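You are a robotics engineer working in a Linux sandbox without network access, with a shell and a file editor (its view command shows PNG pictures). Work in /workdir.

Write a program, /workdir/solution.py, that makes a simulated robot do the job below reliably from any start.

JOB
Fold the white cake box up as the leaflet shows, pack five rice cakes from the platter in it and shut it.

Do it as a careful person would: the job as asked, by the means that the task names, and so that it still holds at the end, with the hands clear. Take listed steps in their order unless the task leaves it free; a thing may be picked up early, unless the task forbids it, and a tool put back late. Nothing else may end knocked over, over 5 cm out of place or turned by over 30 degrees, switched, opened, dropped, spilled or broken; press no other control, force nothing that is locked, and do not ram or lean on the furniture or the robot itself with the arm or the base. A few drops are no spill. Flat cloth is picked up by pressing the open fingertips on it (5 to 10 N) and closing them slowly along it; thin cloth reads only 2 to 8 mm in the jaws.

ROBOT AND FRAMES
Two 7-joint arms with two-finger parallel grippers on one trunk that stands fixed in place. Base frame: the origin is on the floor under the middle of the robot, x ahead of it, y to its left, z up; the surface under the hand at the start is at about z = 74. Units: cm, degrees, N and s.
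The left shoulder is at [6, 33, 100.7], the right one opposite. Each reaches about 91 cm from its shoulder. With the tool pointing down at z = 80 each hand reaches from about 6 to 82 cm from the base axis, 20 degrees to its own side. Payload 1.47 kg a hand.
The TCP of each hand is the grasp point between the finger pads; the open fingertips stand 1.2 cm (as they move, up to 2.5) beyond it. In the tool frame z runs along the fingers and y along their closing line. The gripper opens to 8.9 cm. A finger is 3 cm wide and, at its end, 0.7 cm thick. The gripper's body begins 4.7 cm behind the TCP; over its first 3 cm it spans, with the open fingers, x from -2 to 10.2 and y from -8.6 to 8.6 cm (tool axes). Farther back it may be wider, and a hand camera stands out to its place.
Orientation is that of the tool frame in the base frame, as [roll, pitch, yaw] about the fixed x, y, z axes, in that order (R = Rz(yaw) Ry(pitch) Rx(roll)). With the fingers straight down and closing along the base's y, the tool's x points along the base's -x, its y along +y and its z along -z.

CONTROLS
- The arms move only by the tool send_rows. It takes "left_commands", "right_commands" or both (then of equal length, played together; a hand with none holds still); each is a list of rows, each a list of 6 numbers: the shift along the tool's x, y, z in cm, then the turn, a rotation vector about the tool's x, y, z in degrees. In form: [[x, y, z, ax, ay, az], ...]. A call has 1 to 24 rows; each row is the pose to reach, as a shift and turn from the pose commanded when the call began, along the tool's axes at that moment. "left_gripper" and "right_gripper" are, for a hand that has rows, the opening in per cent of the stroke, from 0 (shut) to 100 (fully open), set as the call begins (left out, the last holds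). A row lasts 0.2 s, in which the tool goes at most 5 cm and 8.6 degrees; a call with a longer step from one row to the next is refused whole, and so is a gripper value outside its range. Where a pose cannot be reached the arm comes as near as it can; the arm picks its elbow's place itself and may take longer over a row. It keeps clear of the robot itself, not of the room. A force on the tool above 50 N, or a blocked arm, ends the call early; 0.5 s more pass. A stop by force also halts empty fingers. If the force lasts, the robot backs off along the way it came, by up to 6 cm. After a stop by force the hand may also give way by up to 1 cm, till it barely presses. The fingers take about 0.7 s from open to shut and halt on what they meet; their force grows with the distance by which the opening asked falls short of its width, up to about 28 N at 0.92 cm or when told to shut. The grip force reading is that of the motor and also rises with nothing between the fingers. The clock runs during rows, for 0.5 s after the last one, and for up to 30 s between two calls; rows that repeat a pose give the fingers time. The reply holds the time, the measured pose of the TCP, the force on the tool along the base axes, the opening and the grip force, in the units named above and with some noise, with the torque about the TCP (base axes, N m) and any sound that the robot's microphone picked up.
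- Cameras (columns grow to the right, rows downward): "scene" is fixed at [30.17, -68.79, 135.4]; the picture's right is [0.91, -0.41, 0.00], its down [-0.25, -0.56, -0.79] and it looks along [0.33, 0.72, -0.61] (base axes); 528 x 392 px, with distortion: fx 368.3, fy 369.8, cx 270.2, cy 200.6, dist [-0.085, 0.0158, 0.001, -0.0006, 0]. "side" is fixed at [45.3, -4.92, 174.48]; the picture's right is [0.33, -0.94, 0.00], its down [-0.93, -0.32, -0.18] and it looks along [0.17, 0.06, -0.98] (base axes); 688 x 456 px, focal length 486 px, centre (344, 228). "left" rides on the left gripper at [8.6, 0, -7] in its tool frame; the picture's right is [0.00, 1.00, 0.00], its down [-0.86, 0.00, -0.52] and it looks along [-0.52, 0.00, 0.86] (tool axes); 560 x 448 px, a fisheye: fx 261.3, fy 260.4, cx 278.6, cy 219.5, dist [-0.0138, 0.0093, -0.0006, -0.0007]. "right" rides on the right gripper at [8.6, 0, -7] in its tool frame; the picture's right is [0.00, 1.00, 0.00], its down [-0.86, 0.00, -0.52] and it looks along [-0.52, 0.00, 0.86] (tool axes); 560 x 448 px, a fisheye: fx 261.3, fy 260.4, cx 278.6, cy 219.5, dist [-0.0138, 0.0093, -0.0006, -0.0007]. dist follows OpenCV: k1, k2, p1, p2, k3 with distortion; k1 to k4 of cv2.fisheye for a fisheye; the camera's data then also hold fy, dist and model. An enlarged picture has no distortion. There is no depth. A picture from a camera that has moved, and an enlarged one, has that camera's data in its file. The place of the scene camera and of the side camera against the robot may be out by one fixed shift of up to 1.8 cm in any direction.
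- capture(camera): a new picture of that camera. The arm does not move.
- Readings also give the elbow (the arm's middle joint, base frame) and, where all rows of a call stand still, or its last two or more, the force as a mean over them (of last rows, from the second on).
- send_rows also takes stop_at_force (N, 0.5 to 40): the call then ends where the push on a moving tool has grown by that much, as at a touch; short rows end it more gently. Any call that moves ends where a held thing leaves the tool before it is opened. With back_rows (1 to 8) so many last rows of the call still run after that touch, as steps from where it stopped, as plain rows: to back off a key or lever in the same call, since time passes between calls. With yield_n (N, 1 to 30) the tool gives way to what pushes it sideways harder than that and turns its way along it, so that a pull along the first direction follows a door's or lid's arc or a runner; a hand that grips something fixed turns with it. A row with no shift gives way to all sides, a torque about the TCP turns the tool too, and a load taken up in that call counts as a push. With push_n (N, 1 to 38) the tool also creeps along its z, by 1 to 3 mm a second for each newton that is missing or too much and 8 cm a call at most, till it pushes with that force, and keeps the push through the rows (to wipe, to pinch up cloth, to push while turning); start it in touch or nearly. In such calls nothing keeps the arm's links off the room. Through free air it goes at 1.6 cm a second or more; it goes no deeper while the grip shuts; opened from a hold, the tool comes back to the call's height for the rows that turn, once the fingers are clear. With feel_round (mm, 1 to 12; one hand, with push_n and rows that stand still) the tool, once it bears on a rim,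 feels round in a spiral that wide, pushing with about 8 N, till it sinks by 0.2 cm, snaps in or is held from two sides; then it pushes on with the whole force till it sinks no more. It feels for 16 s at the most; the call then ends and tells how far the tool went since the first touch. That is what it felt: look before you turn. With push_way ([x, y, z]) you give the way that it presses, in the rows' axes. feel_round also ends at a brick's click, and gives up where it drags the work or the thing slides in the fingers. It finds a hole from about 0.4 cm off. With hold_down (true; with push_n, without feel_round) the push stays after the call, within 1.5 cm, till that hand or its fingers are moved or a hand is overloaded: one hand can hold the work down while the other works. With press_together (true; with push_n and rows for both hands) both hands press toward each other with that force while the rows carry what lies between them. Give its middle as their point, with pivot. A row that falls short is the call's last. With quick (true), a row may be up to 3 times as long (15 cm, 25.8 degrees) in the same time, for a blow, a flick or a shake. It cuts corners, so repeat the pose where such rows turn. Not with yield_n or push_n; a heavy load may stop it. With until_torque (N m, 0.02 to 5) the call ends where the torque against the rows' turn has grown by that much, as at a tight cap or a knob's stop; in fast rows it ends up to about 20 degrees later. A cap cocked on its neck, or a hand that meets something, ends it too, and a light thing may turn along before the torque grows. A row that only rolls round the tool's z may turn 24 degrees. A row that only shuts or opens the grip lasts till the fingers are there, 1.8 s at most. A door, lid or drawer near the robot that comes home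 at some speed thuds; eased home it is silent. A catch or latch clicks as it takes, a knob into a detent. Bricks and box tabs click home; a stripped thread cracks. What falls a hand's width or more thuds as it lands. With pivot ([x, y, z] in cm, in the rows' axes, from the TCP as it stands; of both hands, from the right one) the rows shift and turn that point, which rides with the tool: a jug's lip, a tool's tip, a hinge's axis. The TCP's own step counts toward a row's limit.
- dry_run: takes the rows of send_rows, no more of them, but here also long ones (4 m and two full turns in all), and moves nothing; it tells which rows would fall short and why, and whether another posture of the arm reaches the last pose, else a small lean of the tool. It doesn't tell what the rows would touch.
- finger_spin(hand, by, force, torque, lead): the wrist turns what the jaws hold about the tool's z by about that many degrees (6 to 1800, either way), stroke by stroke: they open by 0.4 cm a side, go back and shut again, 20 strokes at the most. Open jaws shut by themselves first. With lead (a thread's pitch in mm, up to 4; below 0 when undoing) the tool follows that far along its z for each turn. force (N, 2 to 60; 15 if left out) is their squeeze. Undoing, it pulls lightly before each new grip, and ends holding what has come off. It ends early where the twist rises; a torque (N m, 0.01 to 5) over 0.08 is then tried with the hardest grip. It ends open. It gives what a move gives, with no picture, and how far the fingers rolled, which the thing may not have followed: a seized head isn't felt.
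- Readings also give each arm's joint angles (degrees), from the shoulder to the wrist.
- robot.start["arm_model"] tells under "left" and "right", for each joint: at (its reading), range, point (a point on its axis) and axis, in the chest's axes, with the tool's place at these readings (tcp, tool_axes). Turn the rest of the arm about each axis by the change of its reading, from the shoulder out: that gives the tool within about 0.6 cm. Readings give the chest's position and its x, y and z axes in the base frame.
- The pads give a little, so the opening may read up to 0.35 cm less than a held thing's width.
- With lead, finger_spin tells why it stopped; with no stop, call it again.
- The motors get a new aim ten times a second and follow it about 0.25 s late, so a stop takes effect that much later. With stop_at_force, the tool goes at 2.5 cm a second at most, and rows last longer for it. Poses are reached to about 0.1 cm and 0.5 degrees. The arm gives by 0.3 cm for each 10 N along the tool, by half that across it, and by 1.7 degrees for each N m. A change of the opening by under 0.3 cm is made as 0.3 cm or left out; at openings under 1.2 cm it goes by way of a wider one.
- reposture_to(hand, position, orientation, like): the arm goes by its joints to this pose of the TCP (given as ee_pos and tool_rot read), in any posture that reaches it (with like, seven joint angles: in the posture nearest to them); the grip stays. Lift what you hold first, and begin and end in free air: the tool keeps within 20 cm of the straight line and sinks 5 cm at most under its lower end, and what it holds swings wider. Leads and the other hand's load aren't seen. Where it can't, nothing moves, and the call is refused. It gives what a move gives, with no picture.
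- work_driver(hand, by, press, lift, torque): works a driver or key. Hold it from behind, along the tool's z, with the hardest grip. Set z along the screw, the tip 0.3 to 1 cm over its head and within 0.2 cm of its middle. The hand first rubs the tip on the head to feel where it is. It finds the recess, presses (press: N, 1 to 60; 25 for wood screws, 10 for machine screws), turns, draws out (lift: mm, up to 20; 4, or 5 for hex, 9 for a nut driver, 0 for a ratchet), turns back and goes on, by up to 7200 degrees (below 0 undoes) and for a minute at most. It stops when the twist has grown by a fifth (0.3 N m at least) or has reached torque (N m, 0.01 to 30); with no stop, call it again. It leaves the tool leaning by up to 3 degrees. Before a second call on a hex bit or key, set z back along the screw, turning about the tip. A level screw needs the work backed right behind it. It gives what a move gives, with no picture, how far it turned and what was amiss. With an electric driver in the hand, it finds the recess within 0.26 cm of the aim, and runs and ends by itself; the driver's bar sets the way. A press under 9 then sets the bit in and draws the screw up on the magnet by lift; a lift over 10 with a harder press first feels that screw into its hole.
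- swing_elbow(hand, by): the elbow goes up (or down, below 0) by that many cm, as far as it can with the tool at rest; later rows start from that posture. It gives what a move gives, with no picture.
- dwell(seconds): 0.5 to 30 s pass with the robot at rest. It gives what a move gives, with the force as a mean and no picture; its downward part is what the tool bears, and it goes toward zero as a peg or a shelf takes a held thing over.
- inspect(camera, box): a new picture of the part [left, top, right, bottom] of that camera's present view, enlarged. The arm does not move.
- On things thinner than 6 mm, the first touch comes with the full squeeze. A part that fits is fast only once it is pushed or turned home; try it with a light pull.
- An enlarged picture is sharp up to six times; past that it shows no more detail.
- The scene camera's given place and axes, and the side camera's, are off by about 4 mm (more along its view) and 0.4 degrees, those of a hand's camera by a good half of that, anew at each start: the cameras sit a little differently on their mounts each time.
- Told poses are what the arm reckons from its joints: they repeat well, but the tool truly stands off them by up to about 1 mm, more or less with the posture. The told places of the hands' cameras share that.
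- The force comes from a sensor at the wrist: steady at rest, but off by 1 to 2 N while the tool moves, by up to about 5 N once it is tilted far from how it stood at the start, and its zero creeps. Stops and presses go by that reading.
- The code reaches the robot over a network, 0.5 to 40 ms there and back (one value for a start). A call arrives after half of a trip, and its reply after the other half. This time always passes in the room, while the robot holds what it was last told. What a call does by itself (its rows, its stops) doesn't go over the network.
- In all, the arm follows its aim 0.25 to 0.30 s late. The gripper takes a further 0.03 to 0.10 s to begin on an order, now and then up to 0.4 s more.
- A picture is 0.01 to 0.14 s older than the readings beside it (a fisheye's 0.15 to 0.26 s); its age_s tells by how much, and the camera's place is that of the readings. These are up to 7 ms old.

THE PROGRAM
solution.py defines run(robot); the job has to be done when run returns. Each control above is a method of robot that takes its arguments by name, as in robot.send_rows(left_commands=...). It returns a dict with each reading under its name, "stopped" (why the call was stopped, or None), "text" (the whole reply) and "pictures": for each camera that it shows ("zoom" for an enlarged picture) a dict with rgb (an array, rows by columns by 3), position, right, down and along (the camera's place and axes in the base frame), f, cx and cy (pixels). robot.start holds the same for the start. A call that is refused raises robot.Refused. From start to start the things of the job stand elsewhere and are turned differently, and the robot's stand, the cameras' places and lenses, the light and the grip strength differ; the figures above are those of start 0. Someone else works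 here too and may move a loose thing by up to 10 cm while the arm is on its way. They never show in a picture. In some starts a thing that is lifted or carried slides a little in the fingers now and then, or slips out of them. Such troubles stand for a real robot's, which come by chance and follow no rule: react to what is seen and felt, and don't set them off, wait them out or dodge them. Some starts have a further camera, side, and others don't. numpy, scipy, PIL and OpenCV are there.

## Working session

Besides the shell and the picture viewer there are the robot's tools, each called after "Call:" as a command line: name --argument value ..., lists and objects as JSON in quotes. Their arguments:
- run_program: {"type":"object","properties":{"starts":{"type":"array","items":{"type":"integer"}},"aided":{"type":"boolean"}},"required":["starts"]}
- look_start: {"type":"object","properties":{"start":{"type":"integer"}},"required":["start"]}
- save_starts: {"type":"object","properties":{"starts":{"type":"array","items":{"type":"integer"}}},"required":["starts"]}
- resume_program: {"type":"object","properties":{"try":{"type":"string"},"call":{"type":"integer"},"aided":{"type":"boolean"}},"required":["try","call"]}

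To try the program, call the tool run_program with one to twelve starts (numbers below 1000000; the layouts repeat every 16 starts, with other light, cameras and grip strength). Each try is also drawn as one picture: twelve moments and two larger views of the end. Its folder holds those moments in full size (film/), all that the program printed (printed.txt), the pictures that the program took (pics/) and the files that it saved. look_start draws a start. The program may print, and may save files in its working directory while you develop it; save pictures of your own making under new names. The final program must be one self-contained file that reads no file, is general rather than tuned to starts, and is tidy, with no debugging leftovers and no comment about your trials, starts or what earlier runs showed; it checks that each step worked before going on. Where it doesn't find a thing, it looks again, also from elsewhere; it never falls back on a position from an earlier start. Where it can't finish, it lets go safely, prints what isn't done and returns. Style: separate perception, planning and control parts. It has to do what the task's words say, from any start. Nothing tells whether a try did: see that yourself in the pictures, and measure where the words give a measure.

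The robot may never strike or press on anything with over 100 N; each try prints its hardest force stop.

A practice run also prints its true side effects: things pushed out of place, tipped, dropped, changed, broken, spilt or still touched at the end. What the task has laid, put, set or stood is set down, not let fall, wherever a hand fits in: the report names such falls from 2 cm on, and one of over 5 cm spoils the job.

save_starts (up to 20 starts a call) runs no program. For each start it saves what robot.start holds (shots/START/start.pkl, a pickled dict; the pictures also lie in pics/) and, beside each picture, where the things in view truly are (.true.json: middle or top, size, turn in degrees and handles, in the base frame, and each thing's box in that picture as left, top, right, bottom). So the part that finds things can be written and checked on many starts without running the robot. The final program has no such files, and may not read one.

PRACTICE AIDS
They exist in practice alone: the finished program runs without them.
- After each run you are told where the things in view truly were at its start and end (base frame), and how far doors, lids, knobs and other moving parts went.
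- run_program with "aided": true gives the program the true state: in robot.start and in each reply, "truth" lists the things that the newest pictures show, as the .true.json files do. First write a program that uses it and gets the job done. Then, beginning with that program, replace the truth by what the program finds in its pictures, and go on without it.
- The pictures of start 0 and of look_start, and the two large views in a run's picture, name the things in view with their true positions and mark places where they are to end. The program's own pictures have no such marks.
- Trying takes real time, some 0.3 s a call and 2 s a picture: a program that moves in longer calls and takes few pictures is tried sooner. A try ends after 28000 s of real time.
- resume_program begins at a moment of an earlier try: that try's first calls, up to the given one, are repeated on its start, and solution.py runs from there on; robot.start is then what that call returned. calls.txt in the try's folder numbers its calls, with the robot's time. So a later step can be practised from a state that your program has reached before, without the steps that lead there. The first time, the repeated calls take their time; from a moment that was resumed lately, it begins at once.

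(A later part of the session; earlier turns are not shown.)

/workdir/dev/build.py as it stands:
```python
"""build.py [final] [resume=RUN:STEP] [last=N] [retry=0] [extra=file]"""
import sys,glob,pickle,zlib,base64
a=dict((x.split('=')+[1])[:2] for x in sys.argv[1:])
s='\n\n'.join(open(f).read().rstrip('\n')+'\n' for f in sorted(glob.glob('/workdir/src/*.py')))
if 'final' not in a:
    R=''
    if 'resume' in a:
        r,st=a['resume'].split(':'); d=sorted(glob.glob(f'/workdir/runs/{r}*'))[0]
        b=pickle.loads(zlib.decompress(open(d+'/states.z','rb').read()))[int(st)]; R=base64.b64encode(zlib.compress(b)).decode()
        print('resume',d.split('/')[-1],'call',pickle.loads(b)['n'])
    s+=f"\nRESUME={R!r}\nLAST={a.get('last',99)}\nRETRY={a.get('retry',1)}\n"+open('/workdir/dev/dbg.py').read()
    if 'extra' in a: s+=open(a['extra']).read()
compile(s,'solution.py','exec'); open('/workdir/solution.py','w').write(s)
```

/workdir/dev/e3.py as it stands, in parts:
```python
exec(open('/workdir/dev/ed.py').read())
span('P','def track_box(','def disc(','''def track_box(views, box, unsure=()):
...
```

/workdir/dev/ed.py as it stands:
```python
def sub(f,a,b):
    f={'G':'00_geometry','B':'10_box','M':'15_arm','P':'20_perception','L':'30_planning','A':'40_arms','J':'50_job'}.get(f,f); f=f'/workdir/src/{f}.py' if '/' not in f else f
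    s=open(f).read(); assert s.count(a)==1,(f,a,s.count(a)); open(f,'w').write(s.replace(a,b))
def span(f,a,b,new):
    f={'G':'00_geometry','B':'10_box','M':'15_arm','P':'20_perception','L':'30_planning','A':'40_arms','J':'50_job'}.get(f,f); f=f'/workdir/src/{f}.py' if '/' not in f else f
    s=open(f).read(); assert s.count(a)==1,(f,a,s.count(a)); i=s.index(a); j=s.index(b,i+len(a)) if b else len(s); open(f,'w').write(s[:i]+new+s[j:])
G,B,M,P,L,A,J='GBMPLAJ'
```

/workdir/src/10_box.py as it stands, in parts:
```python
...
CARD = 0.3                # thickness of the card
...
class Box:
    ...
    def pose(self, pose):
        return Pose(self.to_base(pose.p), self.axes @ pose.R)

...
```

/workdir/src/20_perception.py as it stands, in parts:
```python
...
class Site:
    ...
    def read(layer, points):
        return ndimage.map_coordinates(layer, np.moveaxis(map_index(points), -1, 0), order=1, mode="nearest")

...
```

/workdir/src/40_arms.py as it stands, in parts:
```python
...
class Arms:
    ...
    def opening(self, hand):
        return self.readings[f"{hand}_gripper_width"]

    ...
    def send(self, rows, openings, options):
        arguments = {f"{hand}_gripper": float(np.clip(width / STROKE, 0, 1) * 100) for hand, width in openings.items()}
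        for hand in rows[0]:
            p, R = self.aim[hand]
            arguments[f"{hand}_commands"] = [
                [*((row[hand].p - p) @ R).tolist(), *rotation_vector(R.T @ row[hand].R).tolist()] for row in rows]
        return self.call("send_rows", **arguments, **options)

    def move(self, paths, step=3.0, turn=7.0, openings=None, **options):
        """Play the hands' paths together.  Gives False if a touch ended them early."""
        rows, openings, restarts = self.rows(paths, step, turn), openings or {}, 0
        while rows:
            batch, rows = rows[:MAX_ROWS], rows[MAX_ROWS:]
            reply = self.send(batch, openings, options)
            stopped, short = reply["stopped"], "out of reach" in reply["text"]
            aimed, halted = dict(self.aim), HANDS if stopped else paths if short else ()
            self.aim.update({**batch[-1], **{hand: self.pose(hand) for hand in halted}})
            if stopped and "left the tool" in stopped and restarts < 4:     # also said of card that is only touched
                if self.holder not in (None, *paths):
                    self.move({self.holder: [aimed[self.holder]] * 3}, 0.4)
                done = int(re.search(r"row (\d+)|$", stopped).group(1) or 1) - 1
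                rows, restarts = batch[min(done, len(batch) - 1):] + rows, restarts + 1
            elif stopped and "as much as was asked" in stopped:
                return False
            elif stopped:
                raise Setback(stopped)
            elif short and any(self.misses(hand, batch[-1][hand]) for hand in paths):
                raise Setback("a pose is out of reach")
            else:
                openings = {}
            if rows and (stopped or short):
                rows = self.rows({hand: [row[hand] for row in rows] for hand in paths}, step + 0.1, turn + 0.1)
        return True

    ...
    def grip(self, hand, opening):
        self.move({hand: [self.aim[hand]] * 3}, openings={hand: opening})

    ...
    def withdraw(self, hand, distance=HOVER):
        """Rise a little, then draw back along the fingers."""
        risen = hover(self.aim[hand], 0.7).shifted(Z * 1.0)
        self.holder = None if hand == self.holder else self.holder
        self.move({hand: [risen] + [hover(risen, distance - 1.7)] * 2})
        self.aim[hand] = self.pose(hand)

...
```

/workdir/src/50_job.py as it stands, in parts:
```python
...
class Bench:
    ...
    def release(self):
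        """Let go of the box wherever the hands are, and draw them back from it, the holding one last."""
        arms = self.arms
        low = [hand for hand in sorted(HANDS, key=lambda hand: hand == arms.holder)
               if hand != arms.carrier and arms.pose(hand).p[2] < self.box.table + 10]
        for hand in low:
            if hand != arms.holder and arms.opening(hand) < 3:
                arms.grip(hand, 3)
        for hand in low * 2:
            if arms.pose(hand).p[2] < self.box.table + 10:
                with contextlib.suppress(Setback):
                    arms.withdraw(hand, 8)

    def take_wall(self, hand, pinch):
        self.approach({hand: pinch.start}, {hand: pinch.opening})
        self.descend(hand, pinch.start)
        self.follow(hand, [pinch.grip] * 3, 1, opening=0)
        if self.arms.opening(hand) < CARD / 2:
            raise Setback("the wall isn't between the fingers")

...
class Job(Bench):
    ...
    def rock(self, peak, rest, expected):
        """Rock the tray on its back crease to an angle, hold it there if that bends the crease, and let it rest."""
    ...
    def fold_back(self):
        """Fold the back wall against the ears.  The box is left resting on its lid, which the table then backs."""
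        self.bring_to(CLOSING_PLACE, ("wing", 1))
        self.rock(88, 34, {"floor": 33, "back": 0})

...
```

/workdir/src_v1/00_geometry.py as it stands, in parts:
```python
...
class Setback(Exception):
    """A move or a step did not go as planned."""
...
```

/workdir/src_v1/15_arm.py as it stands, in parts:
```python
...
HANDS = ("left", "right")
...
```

```bash
cd /workdir && awk '/=== step 14 /{exit} {print}' runs/072_start100/log.txt | grep -v "route gap\|travel<\|descend<\|press<\|lift_edge" | cut -c1-190; grep -c SETBACK runs/072_start100/log.txt
```

```text
[216] === step 8 fold up the back wall
[220]   look moved 0.21 0.76/85 [ 48.04 -12.83 165.05] err [-0.1 -0.2  0.1] true [48.1, -12.6, 74.1] 165.0 tilt 0
[222]     feel<descend l p[ 8.95 -0.05  4.35] F[-0.6 -0.1  0.4] w4.01/0.0  
[223]     take_wall<bring_to l p[ 8.63 -0.01  4.48] F[-0.5  0.3  0.6] w0.29/25.2  
[224]     bring_to<fold_back l p[10.3  -9.78  4.47] F[-0.4  0.8  3. ] w0.29/24.8  
[225]     grip<bring_to l p[8.65 0.   4.44] F[-0.5 -0.1  0.1] w4.01/0.1  
[226]     withdraw<disengage l p[ 8.67 -0.04 11.4 ] F[ 0.  -0.4  0. ] w4.01/0.0  
[228]   look moved 0.11 0.72/62 [ 48.97  -2.92 165.09] err [-0.  -0.2  0.1] true [49.0, -2.7, 74.1] 165.0 tilt 0
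[232]   look moved 0.02 0.68/73 [ 48.97  -2.91 165.14] err [-0.  -0.2  0.1] true [49.0, -2.7, 74.1] 165.0 tilt 0
[234]     feel<descend l p[ 8.9  -1.66  4.22] F[-0.8 -0.   0.2] w4.01/0.1  
[235]     take_wall<rock l p[ 8.63 -1.69  4.29] F[-0.5 -0.1 -0.3] w0.29/24.9  
[236]     rock<fold_back l p[ 8.62  8.2  10.9 ] F[ 0.1 -1.   2.8] w0.29/24.6 back=64 TILT 67 
[237]     rock<fold_back l p[ 8.62 11.91 10.22] F[ 0.7 -0.5  1.4] w0.29/25.0 back=85 TILT 87 
[238]     wait<rock l p[ 8.6  11.91 10.22] F[ 0.5 -0.6  1.4] w0.29/25.1 r p[-5.26 39.07 26.05] F[-0.3 -0.2  0.4] w0.0/22.5  TILT 87 
[239]     rock<fold_back l p[8.6  2.36 9.13] F[-0.4  0.2 -0.4] w0.29/25.2 back=36 TILT 34 
[240]     grip<rock l p[8.61 2.36 9.12] F[-0.3  0.   0.3] w4.01/0.1  TILT 34 
[241]     withdraw<disengage l p[ 8.63  1.26 15.93] F[-0.5 -0.1 -0.2] w4.01/0.1  TILT 34 
[247]   look moved 0.21 0.90/9 [ 49.01  -3.06 164.86] err [ 0.1 -0.  -0.1] true [48.6, -4.3, 78.8] 165.0 tilt 34
[247]   fold floor=34 clear 185 true 
[247] === done 8 err [ 0.  -0.1 -0.1] true [48.6, -4.3, 78.8] 165.0 tilt 34 belief floor=34 front=91 top=80 inner=95 s+=90 e++=92 e+-=90 s-=90 e-+=89 e--=83 true front=90 top=81 inner=98 bac
[247] === step 9 fold in the right wing
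[247]   team left ('wing', 1) 2.4
[251]   look moved 0.15 0.76/33 [ 49.09  -3.14 164.67] err [ 0.1 -0.2 -0.3] true [48.6, -4.3, 78.8] 165.0 tilt 34
[253]     feel<descend r p[-4.26 22.07  3.6 ] F[-0.9 -0.8  0. ] w0.0/22.6  TILT 34 
[257]   look moved 0.04 0.69/18 [ 49.12  -3.12 164.63] err [ 0.1 -0.2 -0.4] true [48.6, -4.3, 78.8] 165.0 tilt 35
[259]     feel<descend l p[10.18 22.01  3.22] F[-0.5 -0.4  0.5] w6.0/0.0 H27  TILT 35 
[265]     fold_by_edge<fold_lid_part l p[ 9.96 22.01  2.52] F[-0.6 -0.2  0.3] w6.0/0.0 H22 w+=18 TILT 35 
[266]     fold_by_edge<fold_lid_part l p[ 6.17 22.23  4.36] F[4.1 0.7 1.4] w6.07/2.7 H21 w+=74 TILT 35 
[267]     fold_by_edge<fold_lid_part l p[ 4.23 22.04  4.14] F[ 0.5 -1.   4.8] w2.52/0.2 H22 w+=154 TILT 35 
[268]     wait<fold_by_edge l p[ 4.22 22.04  4.1 ] F[-0.2 -0.5  4. ] w2.47/0.1 r p[-4.51 21.96  3.05] F[-1.6  1.2 21.5] w0.0/22.2  TILT 35 
[269]     fold_by_edge<fold_lid_part l p[ 8.25 22.    5.5 ] F[-0.6 -0.3  0.2] w2.47/0.2 H21 w+=92 TILT 35 
[270]     withdraw<disengage l p[ 8.64 21.99 12.57] F[-0.5 -0.4  0.2] w2.47/0.0 H22  TILT 35 
[271]     withdraw<disengage r p[-6.65 22.03  8.44] F[-0.6 -0.6  0. ] w0.0/22.3  TILT 35 
[273]   look moved 0.23 0.69/28 [ 49.55  -3.17 164.96] err [ 0.1 -0.3 -0. ] true [49.1, -4.3, 78.8] 165.0 tilt 35
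[273]   fold w+=94 clear 25 true w+=92
[273] === done 9 err [ 0.1 -0.3 -0. ] true [49.1, -4.3, 78.8] 165.0 tilt 35 belief floor=35 front=91 top=80 inner=95 s+=91 w+=94 e++=86 e+-=90 s-=90 e-+=86 e--=83 true front=90 top=81 inner=
[273] === step 10 fold in the left wing
[273]   team right ('wing', -1) 2.6
[279]   look moved 0.33 0.70/35 [ 49.28  -3.12 165.41] err [-0.2 -0.2  0.4] true [49.1, -4.3, 78.8] 165.0 tilt 35
[281]     feel<descend l p[ 4.24 22.01  3.57] F[-0.3 -0.1  0.3] w0.0/22.6  TILT 35 
[287]   look moved 0.08 0.69/24 [ 49.29  -3.17 165.25] err [-0.1 -0.1  0.2] true [49.0, -4.4, 78.8] 165.0 tilt 35
[289]     feel<descend r p[-10.07  21.93   3.12] F[-0.7  0.1  0.3] w6.0/0.1 H26  TILT 35 
[293]     fold_by_edge<fold_lid_part r p[-9.88 22.04  2.51] F[-0.6 -0.1  0.3] w6.0/0.0 H25  TILT 35 
[294]     fold_by_edge<fold_lid_part r p[-6.08 21.9   4.53] F[-4.7 -0.1  2.2] w6.12/2.0 H25 w-=80 TILT 35 
[295]     fold_by_edge<fold_lid_part r p[-4.49 21.93  3.91] F[-0.7  1.   4.6] w2.52/0.2 H25 w-=158 TILT 35 
[296]     wait<fold_by_edge l p[ 4.   22.28  3.08] F[ 5.  -6.9 24.5] w0.0/22.0 r p[-4.46 21.94  3.86] F[-1.   0.7  4. ] w2.52/0.3  TILT 35 
[297]     fold_by_edge<fold_lid_part r p[-8.25 21.98  5.53] F[-1.1 -0.1  0.3] w2.52/0.1 H25 w-=95 TILT 35 
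[298]     withdraw<disengage r p[-8.72 21.92 12.5 ] F[-0.8 -0.   0.3] w2.52/0.0 H25  TILT 35 
[299]     withdraw<disengage l p[ 6.92 21.96  7.7 ] F[-0.7  0.   0.8] w0.0/22.5  TILT 35 
[301]   look moved 0.13 0.76/38 [ 49.32  -3.23 165.37] err [-0.  -0.2  0.4] true [49.0, -4.4, 78.8] 165.0 tilt 35
[301]   fold w-=98 clear 23 true w-=95
[301] === done 10 err [-0.  -0.2  0.4] true [49.0, -4.4, 78.8] 165.0 tilt 35 belief floor=34 front=91 top=80 inner=95 s+=91 w+=95 e++=86 e+-=90 s-=91 w-=98 e-+=87 e--=83 true front=90 top=81
[301] === step 11 fold in the flap
[301]   team right flap 1.7
[308]   look moved 0.14 0.77/34 [ 49.42  -3.29 165.23] err [ 0.1 -0.2  0.2] true [49.0, -4.4, 78.8] 165.0 tilt 35
[310]     feel<descend l p[ 0.02 16.77  3.51] F[-0.4 -0.4  0.3] w0.0/23.1  TILT 35 
[316]   look moved 0.06 0.75/15 [ 49.42  -3.35 165.25] err [ 0.  -0.4  0.3] true [49.0, -4.4, 78.8] 165.0 tilt 35
[318]     feel<descend r p[ 0.09 30.05  3.21] F[-0.8  0.3  0. ] w6.0/0.1 H27  TILT 35 
[322]     fold_by_edge<fold_lid_part r p[ 0.06 29.86  2.59] F[-0.6  0.3  0.2] w6.0/0.2 H27 flap=22 TILT 35 
[323]     fold_by_edge<fold_lid_part r p[ 0.03 25.77  4.36] F[-0.7  3.1  1. ] w6.07/1.8 H27 flap=83 TILT 35 
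[324]     fold_by_edge<fold_lid_part r p[ 0.01 26.03  5.54] F[-0.5  3.   1.5] w2.52/1.3 H27 flap=112 TILT 35 
[325]     wait<fold_by_edge l p[-0.24 17.09  3.09] F[ 8.4 -6.6 26.5] w0.0/22.2 r p[-0.   26.03  5.54] F[-1.8  2.2  1.5] w2.52/1.1  TILT 35 
[326]     fold_by_edge<fold_lid_part r p[ 0.01 29.43  4.66] F[-0.7  0.5 -0.1] w2.47/0.1 H27 flap=64 TILT 35 
[327]     withdraw<disengage r p[ 0.03 29.87 11.64] F[-0.6  0.3  0. ] w2.47/0.1 H26  TILT 35 
[328]     withdraw<disengage l p[ 0.03 14.19  7.55] F[-0.7 -0.2  0.4] w0.0/22.6  TILT 34 
[330]   look moved 0.16 0.71/22 [ 49.54  -3.26 165.09] err [ 0.1 -0.3  0.1] true [49.1, -4.4, 78.7] 165.0 tilt 34
[330]   fold flap=64 clear 36 true flap=64
[330] === done 11 err [ 0.1 -0.3  0.1] true [49.1, -4.4, 78.7] 165.0 tilt 34 belief floor=35 front=91 top=80 inner=95 flap=64 s+=91 w+=93 e++=78 e+-=90 s-=89 w-=95 e-+=86 e--=83 true front=9
[330] === step 12 set the box on its floor, with the lid up
[335]   look moved 0.20 0.71/46 [ 49.47  -3.09 165.01] err [-0.  -0.1  0. ] true [49.1, -4.4, 78.7] 165.0 tilt 34
[337]     feel<descend l p[8.92 3.35 8.7 ] F[-0.2 -0.5  0.6] w4.01/0.0  TILT 34 
[338]     take_wall<rock l p[8.64 3.38 8.72] F[-0.1 -0.   0.2] w0.29/25.1  TILT 34 
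[339]     rock<set_upright l p[ 8.58 -0.72  4.48] F[1.  1.6 6.3] w0.31/24.6  
[340]     grip<rock l p[ 8.57 -0.74  4.49] F[-0.3 -0.2  0.4] w4.01/0.0  
[341]     withdraw<disengage l p[ 8.67 -2.75 10.87] F[-0.5  0.2  0.1] w4.01/0.0  
[345]   look moved 0.22 0.71/53 [ 49.66  -3.14 164.84] err [ 0.2 -0.  -0.2] true [49.5, -3.1, 74.1] 165.0 tilt 0
[345]   fold back=30 lid=6 clear 40 true back=35
[345] === done 12 err [ 0.2 -0.  -0.2] true [49.5, -3.1, 74.1] 165.0 tilt 0 belief front=91 top=80 inner=95 back=30 lid=6 flap=58 s+=91 w+=95 e++=86 e+-=90 s-=90 w-=95 e-+=86 e--=83 true fro
[345] === step 13 pack cake 1
[348]   cakes left [49.5 38.9] [42.6 34.6] [44.5 26.7] [52.7 26. ] [55.8 33.6] err 0.1 0.2 0.2 0.3 0.2
[350]     take_cake<pack_cake l p[ 16.66 -34.52  11.09] F[0.  0.  0.6] w6.48/0.0  
[351]   cakes left [49.5 38.9] [42.6 34.6] [44.5 26.6] [52.7 26. ] err 0.1 0.2 0.3 0.3
[352]     take_cake<pack_cake l p[ 16.66 -34.51   6.91] F[-0.5 -0.2  0.5] w6.48/0.0  
[353]   cakes left [44.5 26.6] [49.5 38.9] [42.6 34.5] [52.7 26. ] err 0.3 0.1 0.2 0.3
[354]     take_cake<pack_cake l p[ 16.69 -34.5    4.07] F[-0.1 -0.   0.3] w6.48/0.2  
[355]     grip_softly<take_cake l p[ 16.69 -34.51   4.06] F[-0.5 -0.   0.5] w4.49/0.1  
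[356]     wait<grip_softly l p[ 16.69 -34.51   4.06] F[-0.4 -0.   0.4] w4.49/0.0 r p[-4.71 38.97 26.02] F[-0.8  0.2  0.2] w2.47/0.0  
[357]     grip_softly<take_cake l p[ 16.69 -34.51   4.07] F[-0.5 -0.   0.7] w4.2/0.5  
[358]     wait<grip_softly l p[ 16.69 -34.51   4.07] F[-0.5 -0.1  0.5] w4.25/0.9 r p[-4.71 38.97 26.02] F[-0.6  0.2  0.3] w2.47/0.1  
[359]     grip_softly<take_cake l p[ 16.69 -34.51   4.1 ] F[-0.2 -0.1  1.4] w3.91/2.6  
[360]     wait<grip_softly l p[ 16.69 -34.5    4.1 ] F[-0.5  0.1  1.5] w3.91/1.5 r p[-4.71 38.97 26.02] F[-0.4  0.1  0.4] w2.47/0.1  
[361]     pack_cake<_run_code l p[ 16.71 -34.47   7.38] F[-0.1 -0.3 -0.3] w3.89/1.9  
[362]   in hand True
[363]     pack_cake<_run_code l p[ 0.75 -5.18  9.3 ] F[-0.5 -0.5 -0.1] w3.89/2.0  
[364]     pack_cake<_run_code l p[-4.1   3.83  9.24] F[-0.3 -0.1  0. ] w3.89/2.1  
[365]   in hand True
[367]   look moved 0.17 0.66/42 [ 49.52  -3.22 164.93] err [ 0.  -0.1 -0.1] true [49.5, -3.1, 74.1] 165.0 tilt 0
[368]     set_down<pack_cake l p[-4.22  3.84  3.37] F[-0.4 -0.4  2.2] w3.89/2.0  
[369]     grip<set_down l p[-4.14  3.81  3.27] F[-0.4 -0.2  0.8] w5.21/0.1 e-+=85 
[370]     withdraw<set_down l p[-4.07  3.75 12.22] F[-0.6 -0.2  0.1] w5.21/0.1  
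[374]   look moved 0.19 0.67/74 [ 49.56  -3.04 164.94] err [ 0.1  0.1 -0.1] true [49.5, -3.1, 74.1] 165.0 tilt 0
[374]   cakes left [52.7 -8.1] [49.7 38.4] [55.8 33.2] [52.8 25.8] err 0.1 0.6 0.6 0.5
[374] === done 13 err [ 0.1  0.1 -0.1] true [49.5, -3.1, 74.1] 165.0 tilt 0 belief front=91 top=80 inner=95 back=33 flap=65 s+=91 w+=91 e++=84 e+-=90 s-=88 w-=98 e-+=82 e--=84 true front=90 
0
```

View /workdir/runs/072_start100/film.png

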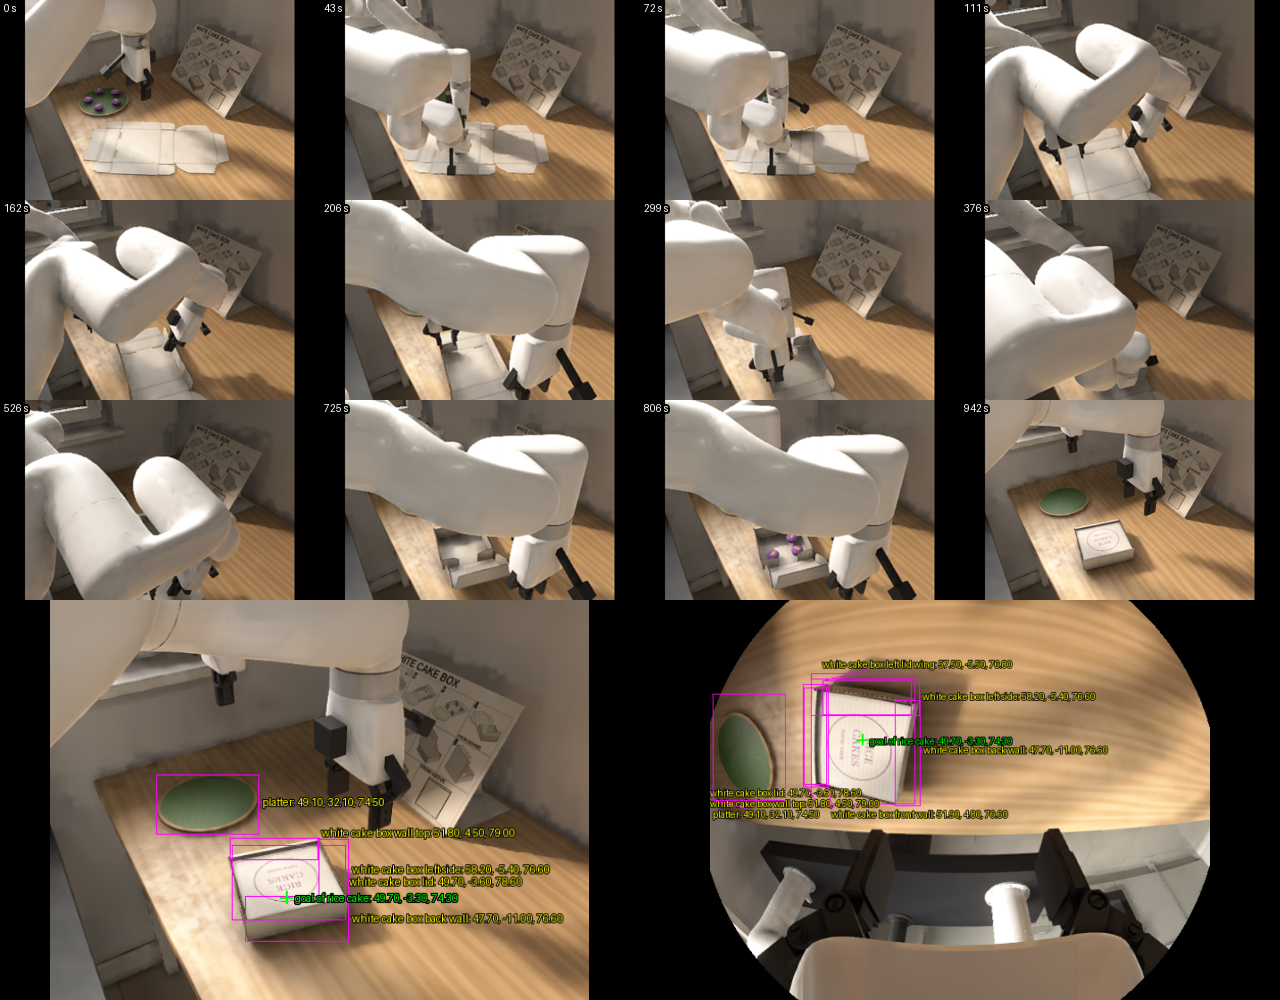

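```bash
cd /workdir && python3 - <<'E'
exec(open('dev/ed.py').read())
sub(J,'self.rock(88, 34,','self.rock(90, 34,')
span(J,'''        arms = self.arms
        low = [hand''','    def take_wall(','''        def low(hand):
            return hand != arms.carrier and arms.pose(hand).p[2] < self.box.table + 12

        arms = self.arms
        hands = sorted(HANDS, key=lambda hand: hand == arms.holder)
        for hand in filter(low, hands):
            if hand != arms.holder and arms.opening(hand) < 3:
                arms.grip(hand, 3)
        for hand in filter(low, hands * 2):
            with contextlib.suppress(Setback):
                arms.withdraw(hand, 8)

''')
sub(A,'''            reply = self.send(batch, openings, options)
''','''            holding = [hand for hand in paths if hand not in openings and self.opening(hand) > CARD / 2]
            reply = self.send(batch, openings, options)
''')
sub(A,'''                if self.holder not in (None, *paths):
''','''                if any(self.opening(hand) < CARD / 2 for hand in holding):
                    raise Setback("the card has slipped out of the fingers")
                if self.holder not in (None, *paths):
''')
E
python3 dev/build.py
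```

```text
(no output)
```

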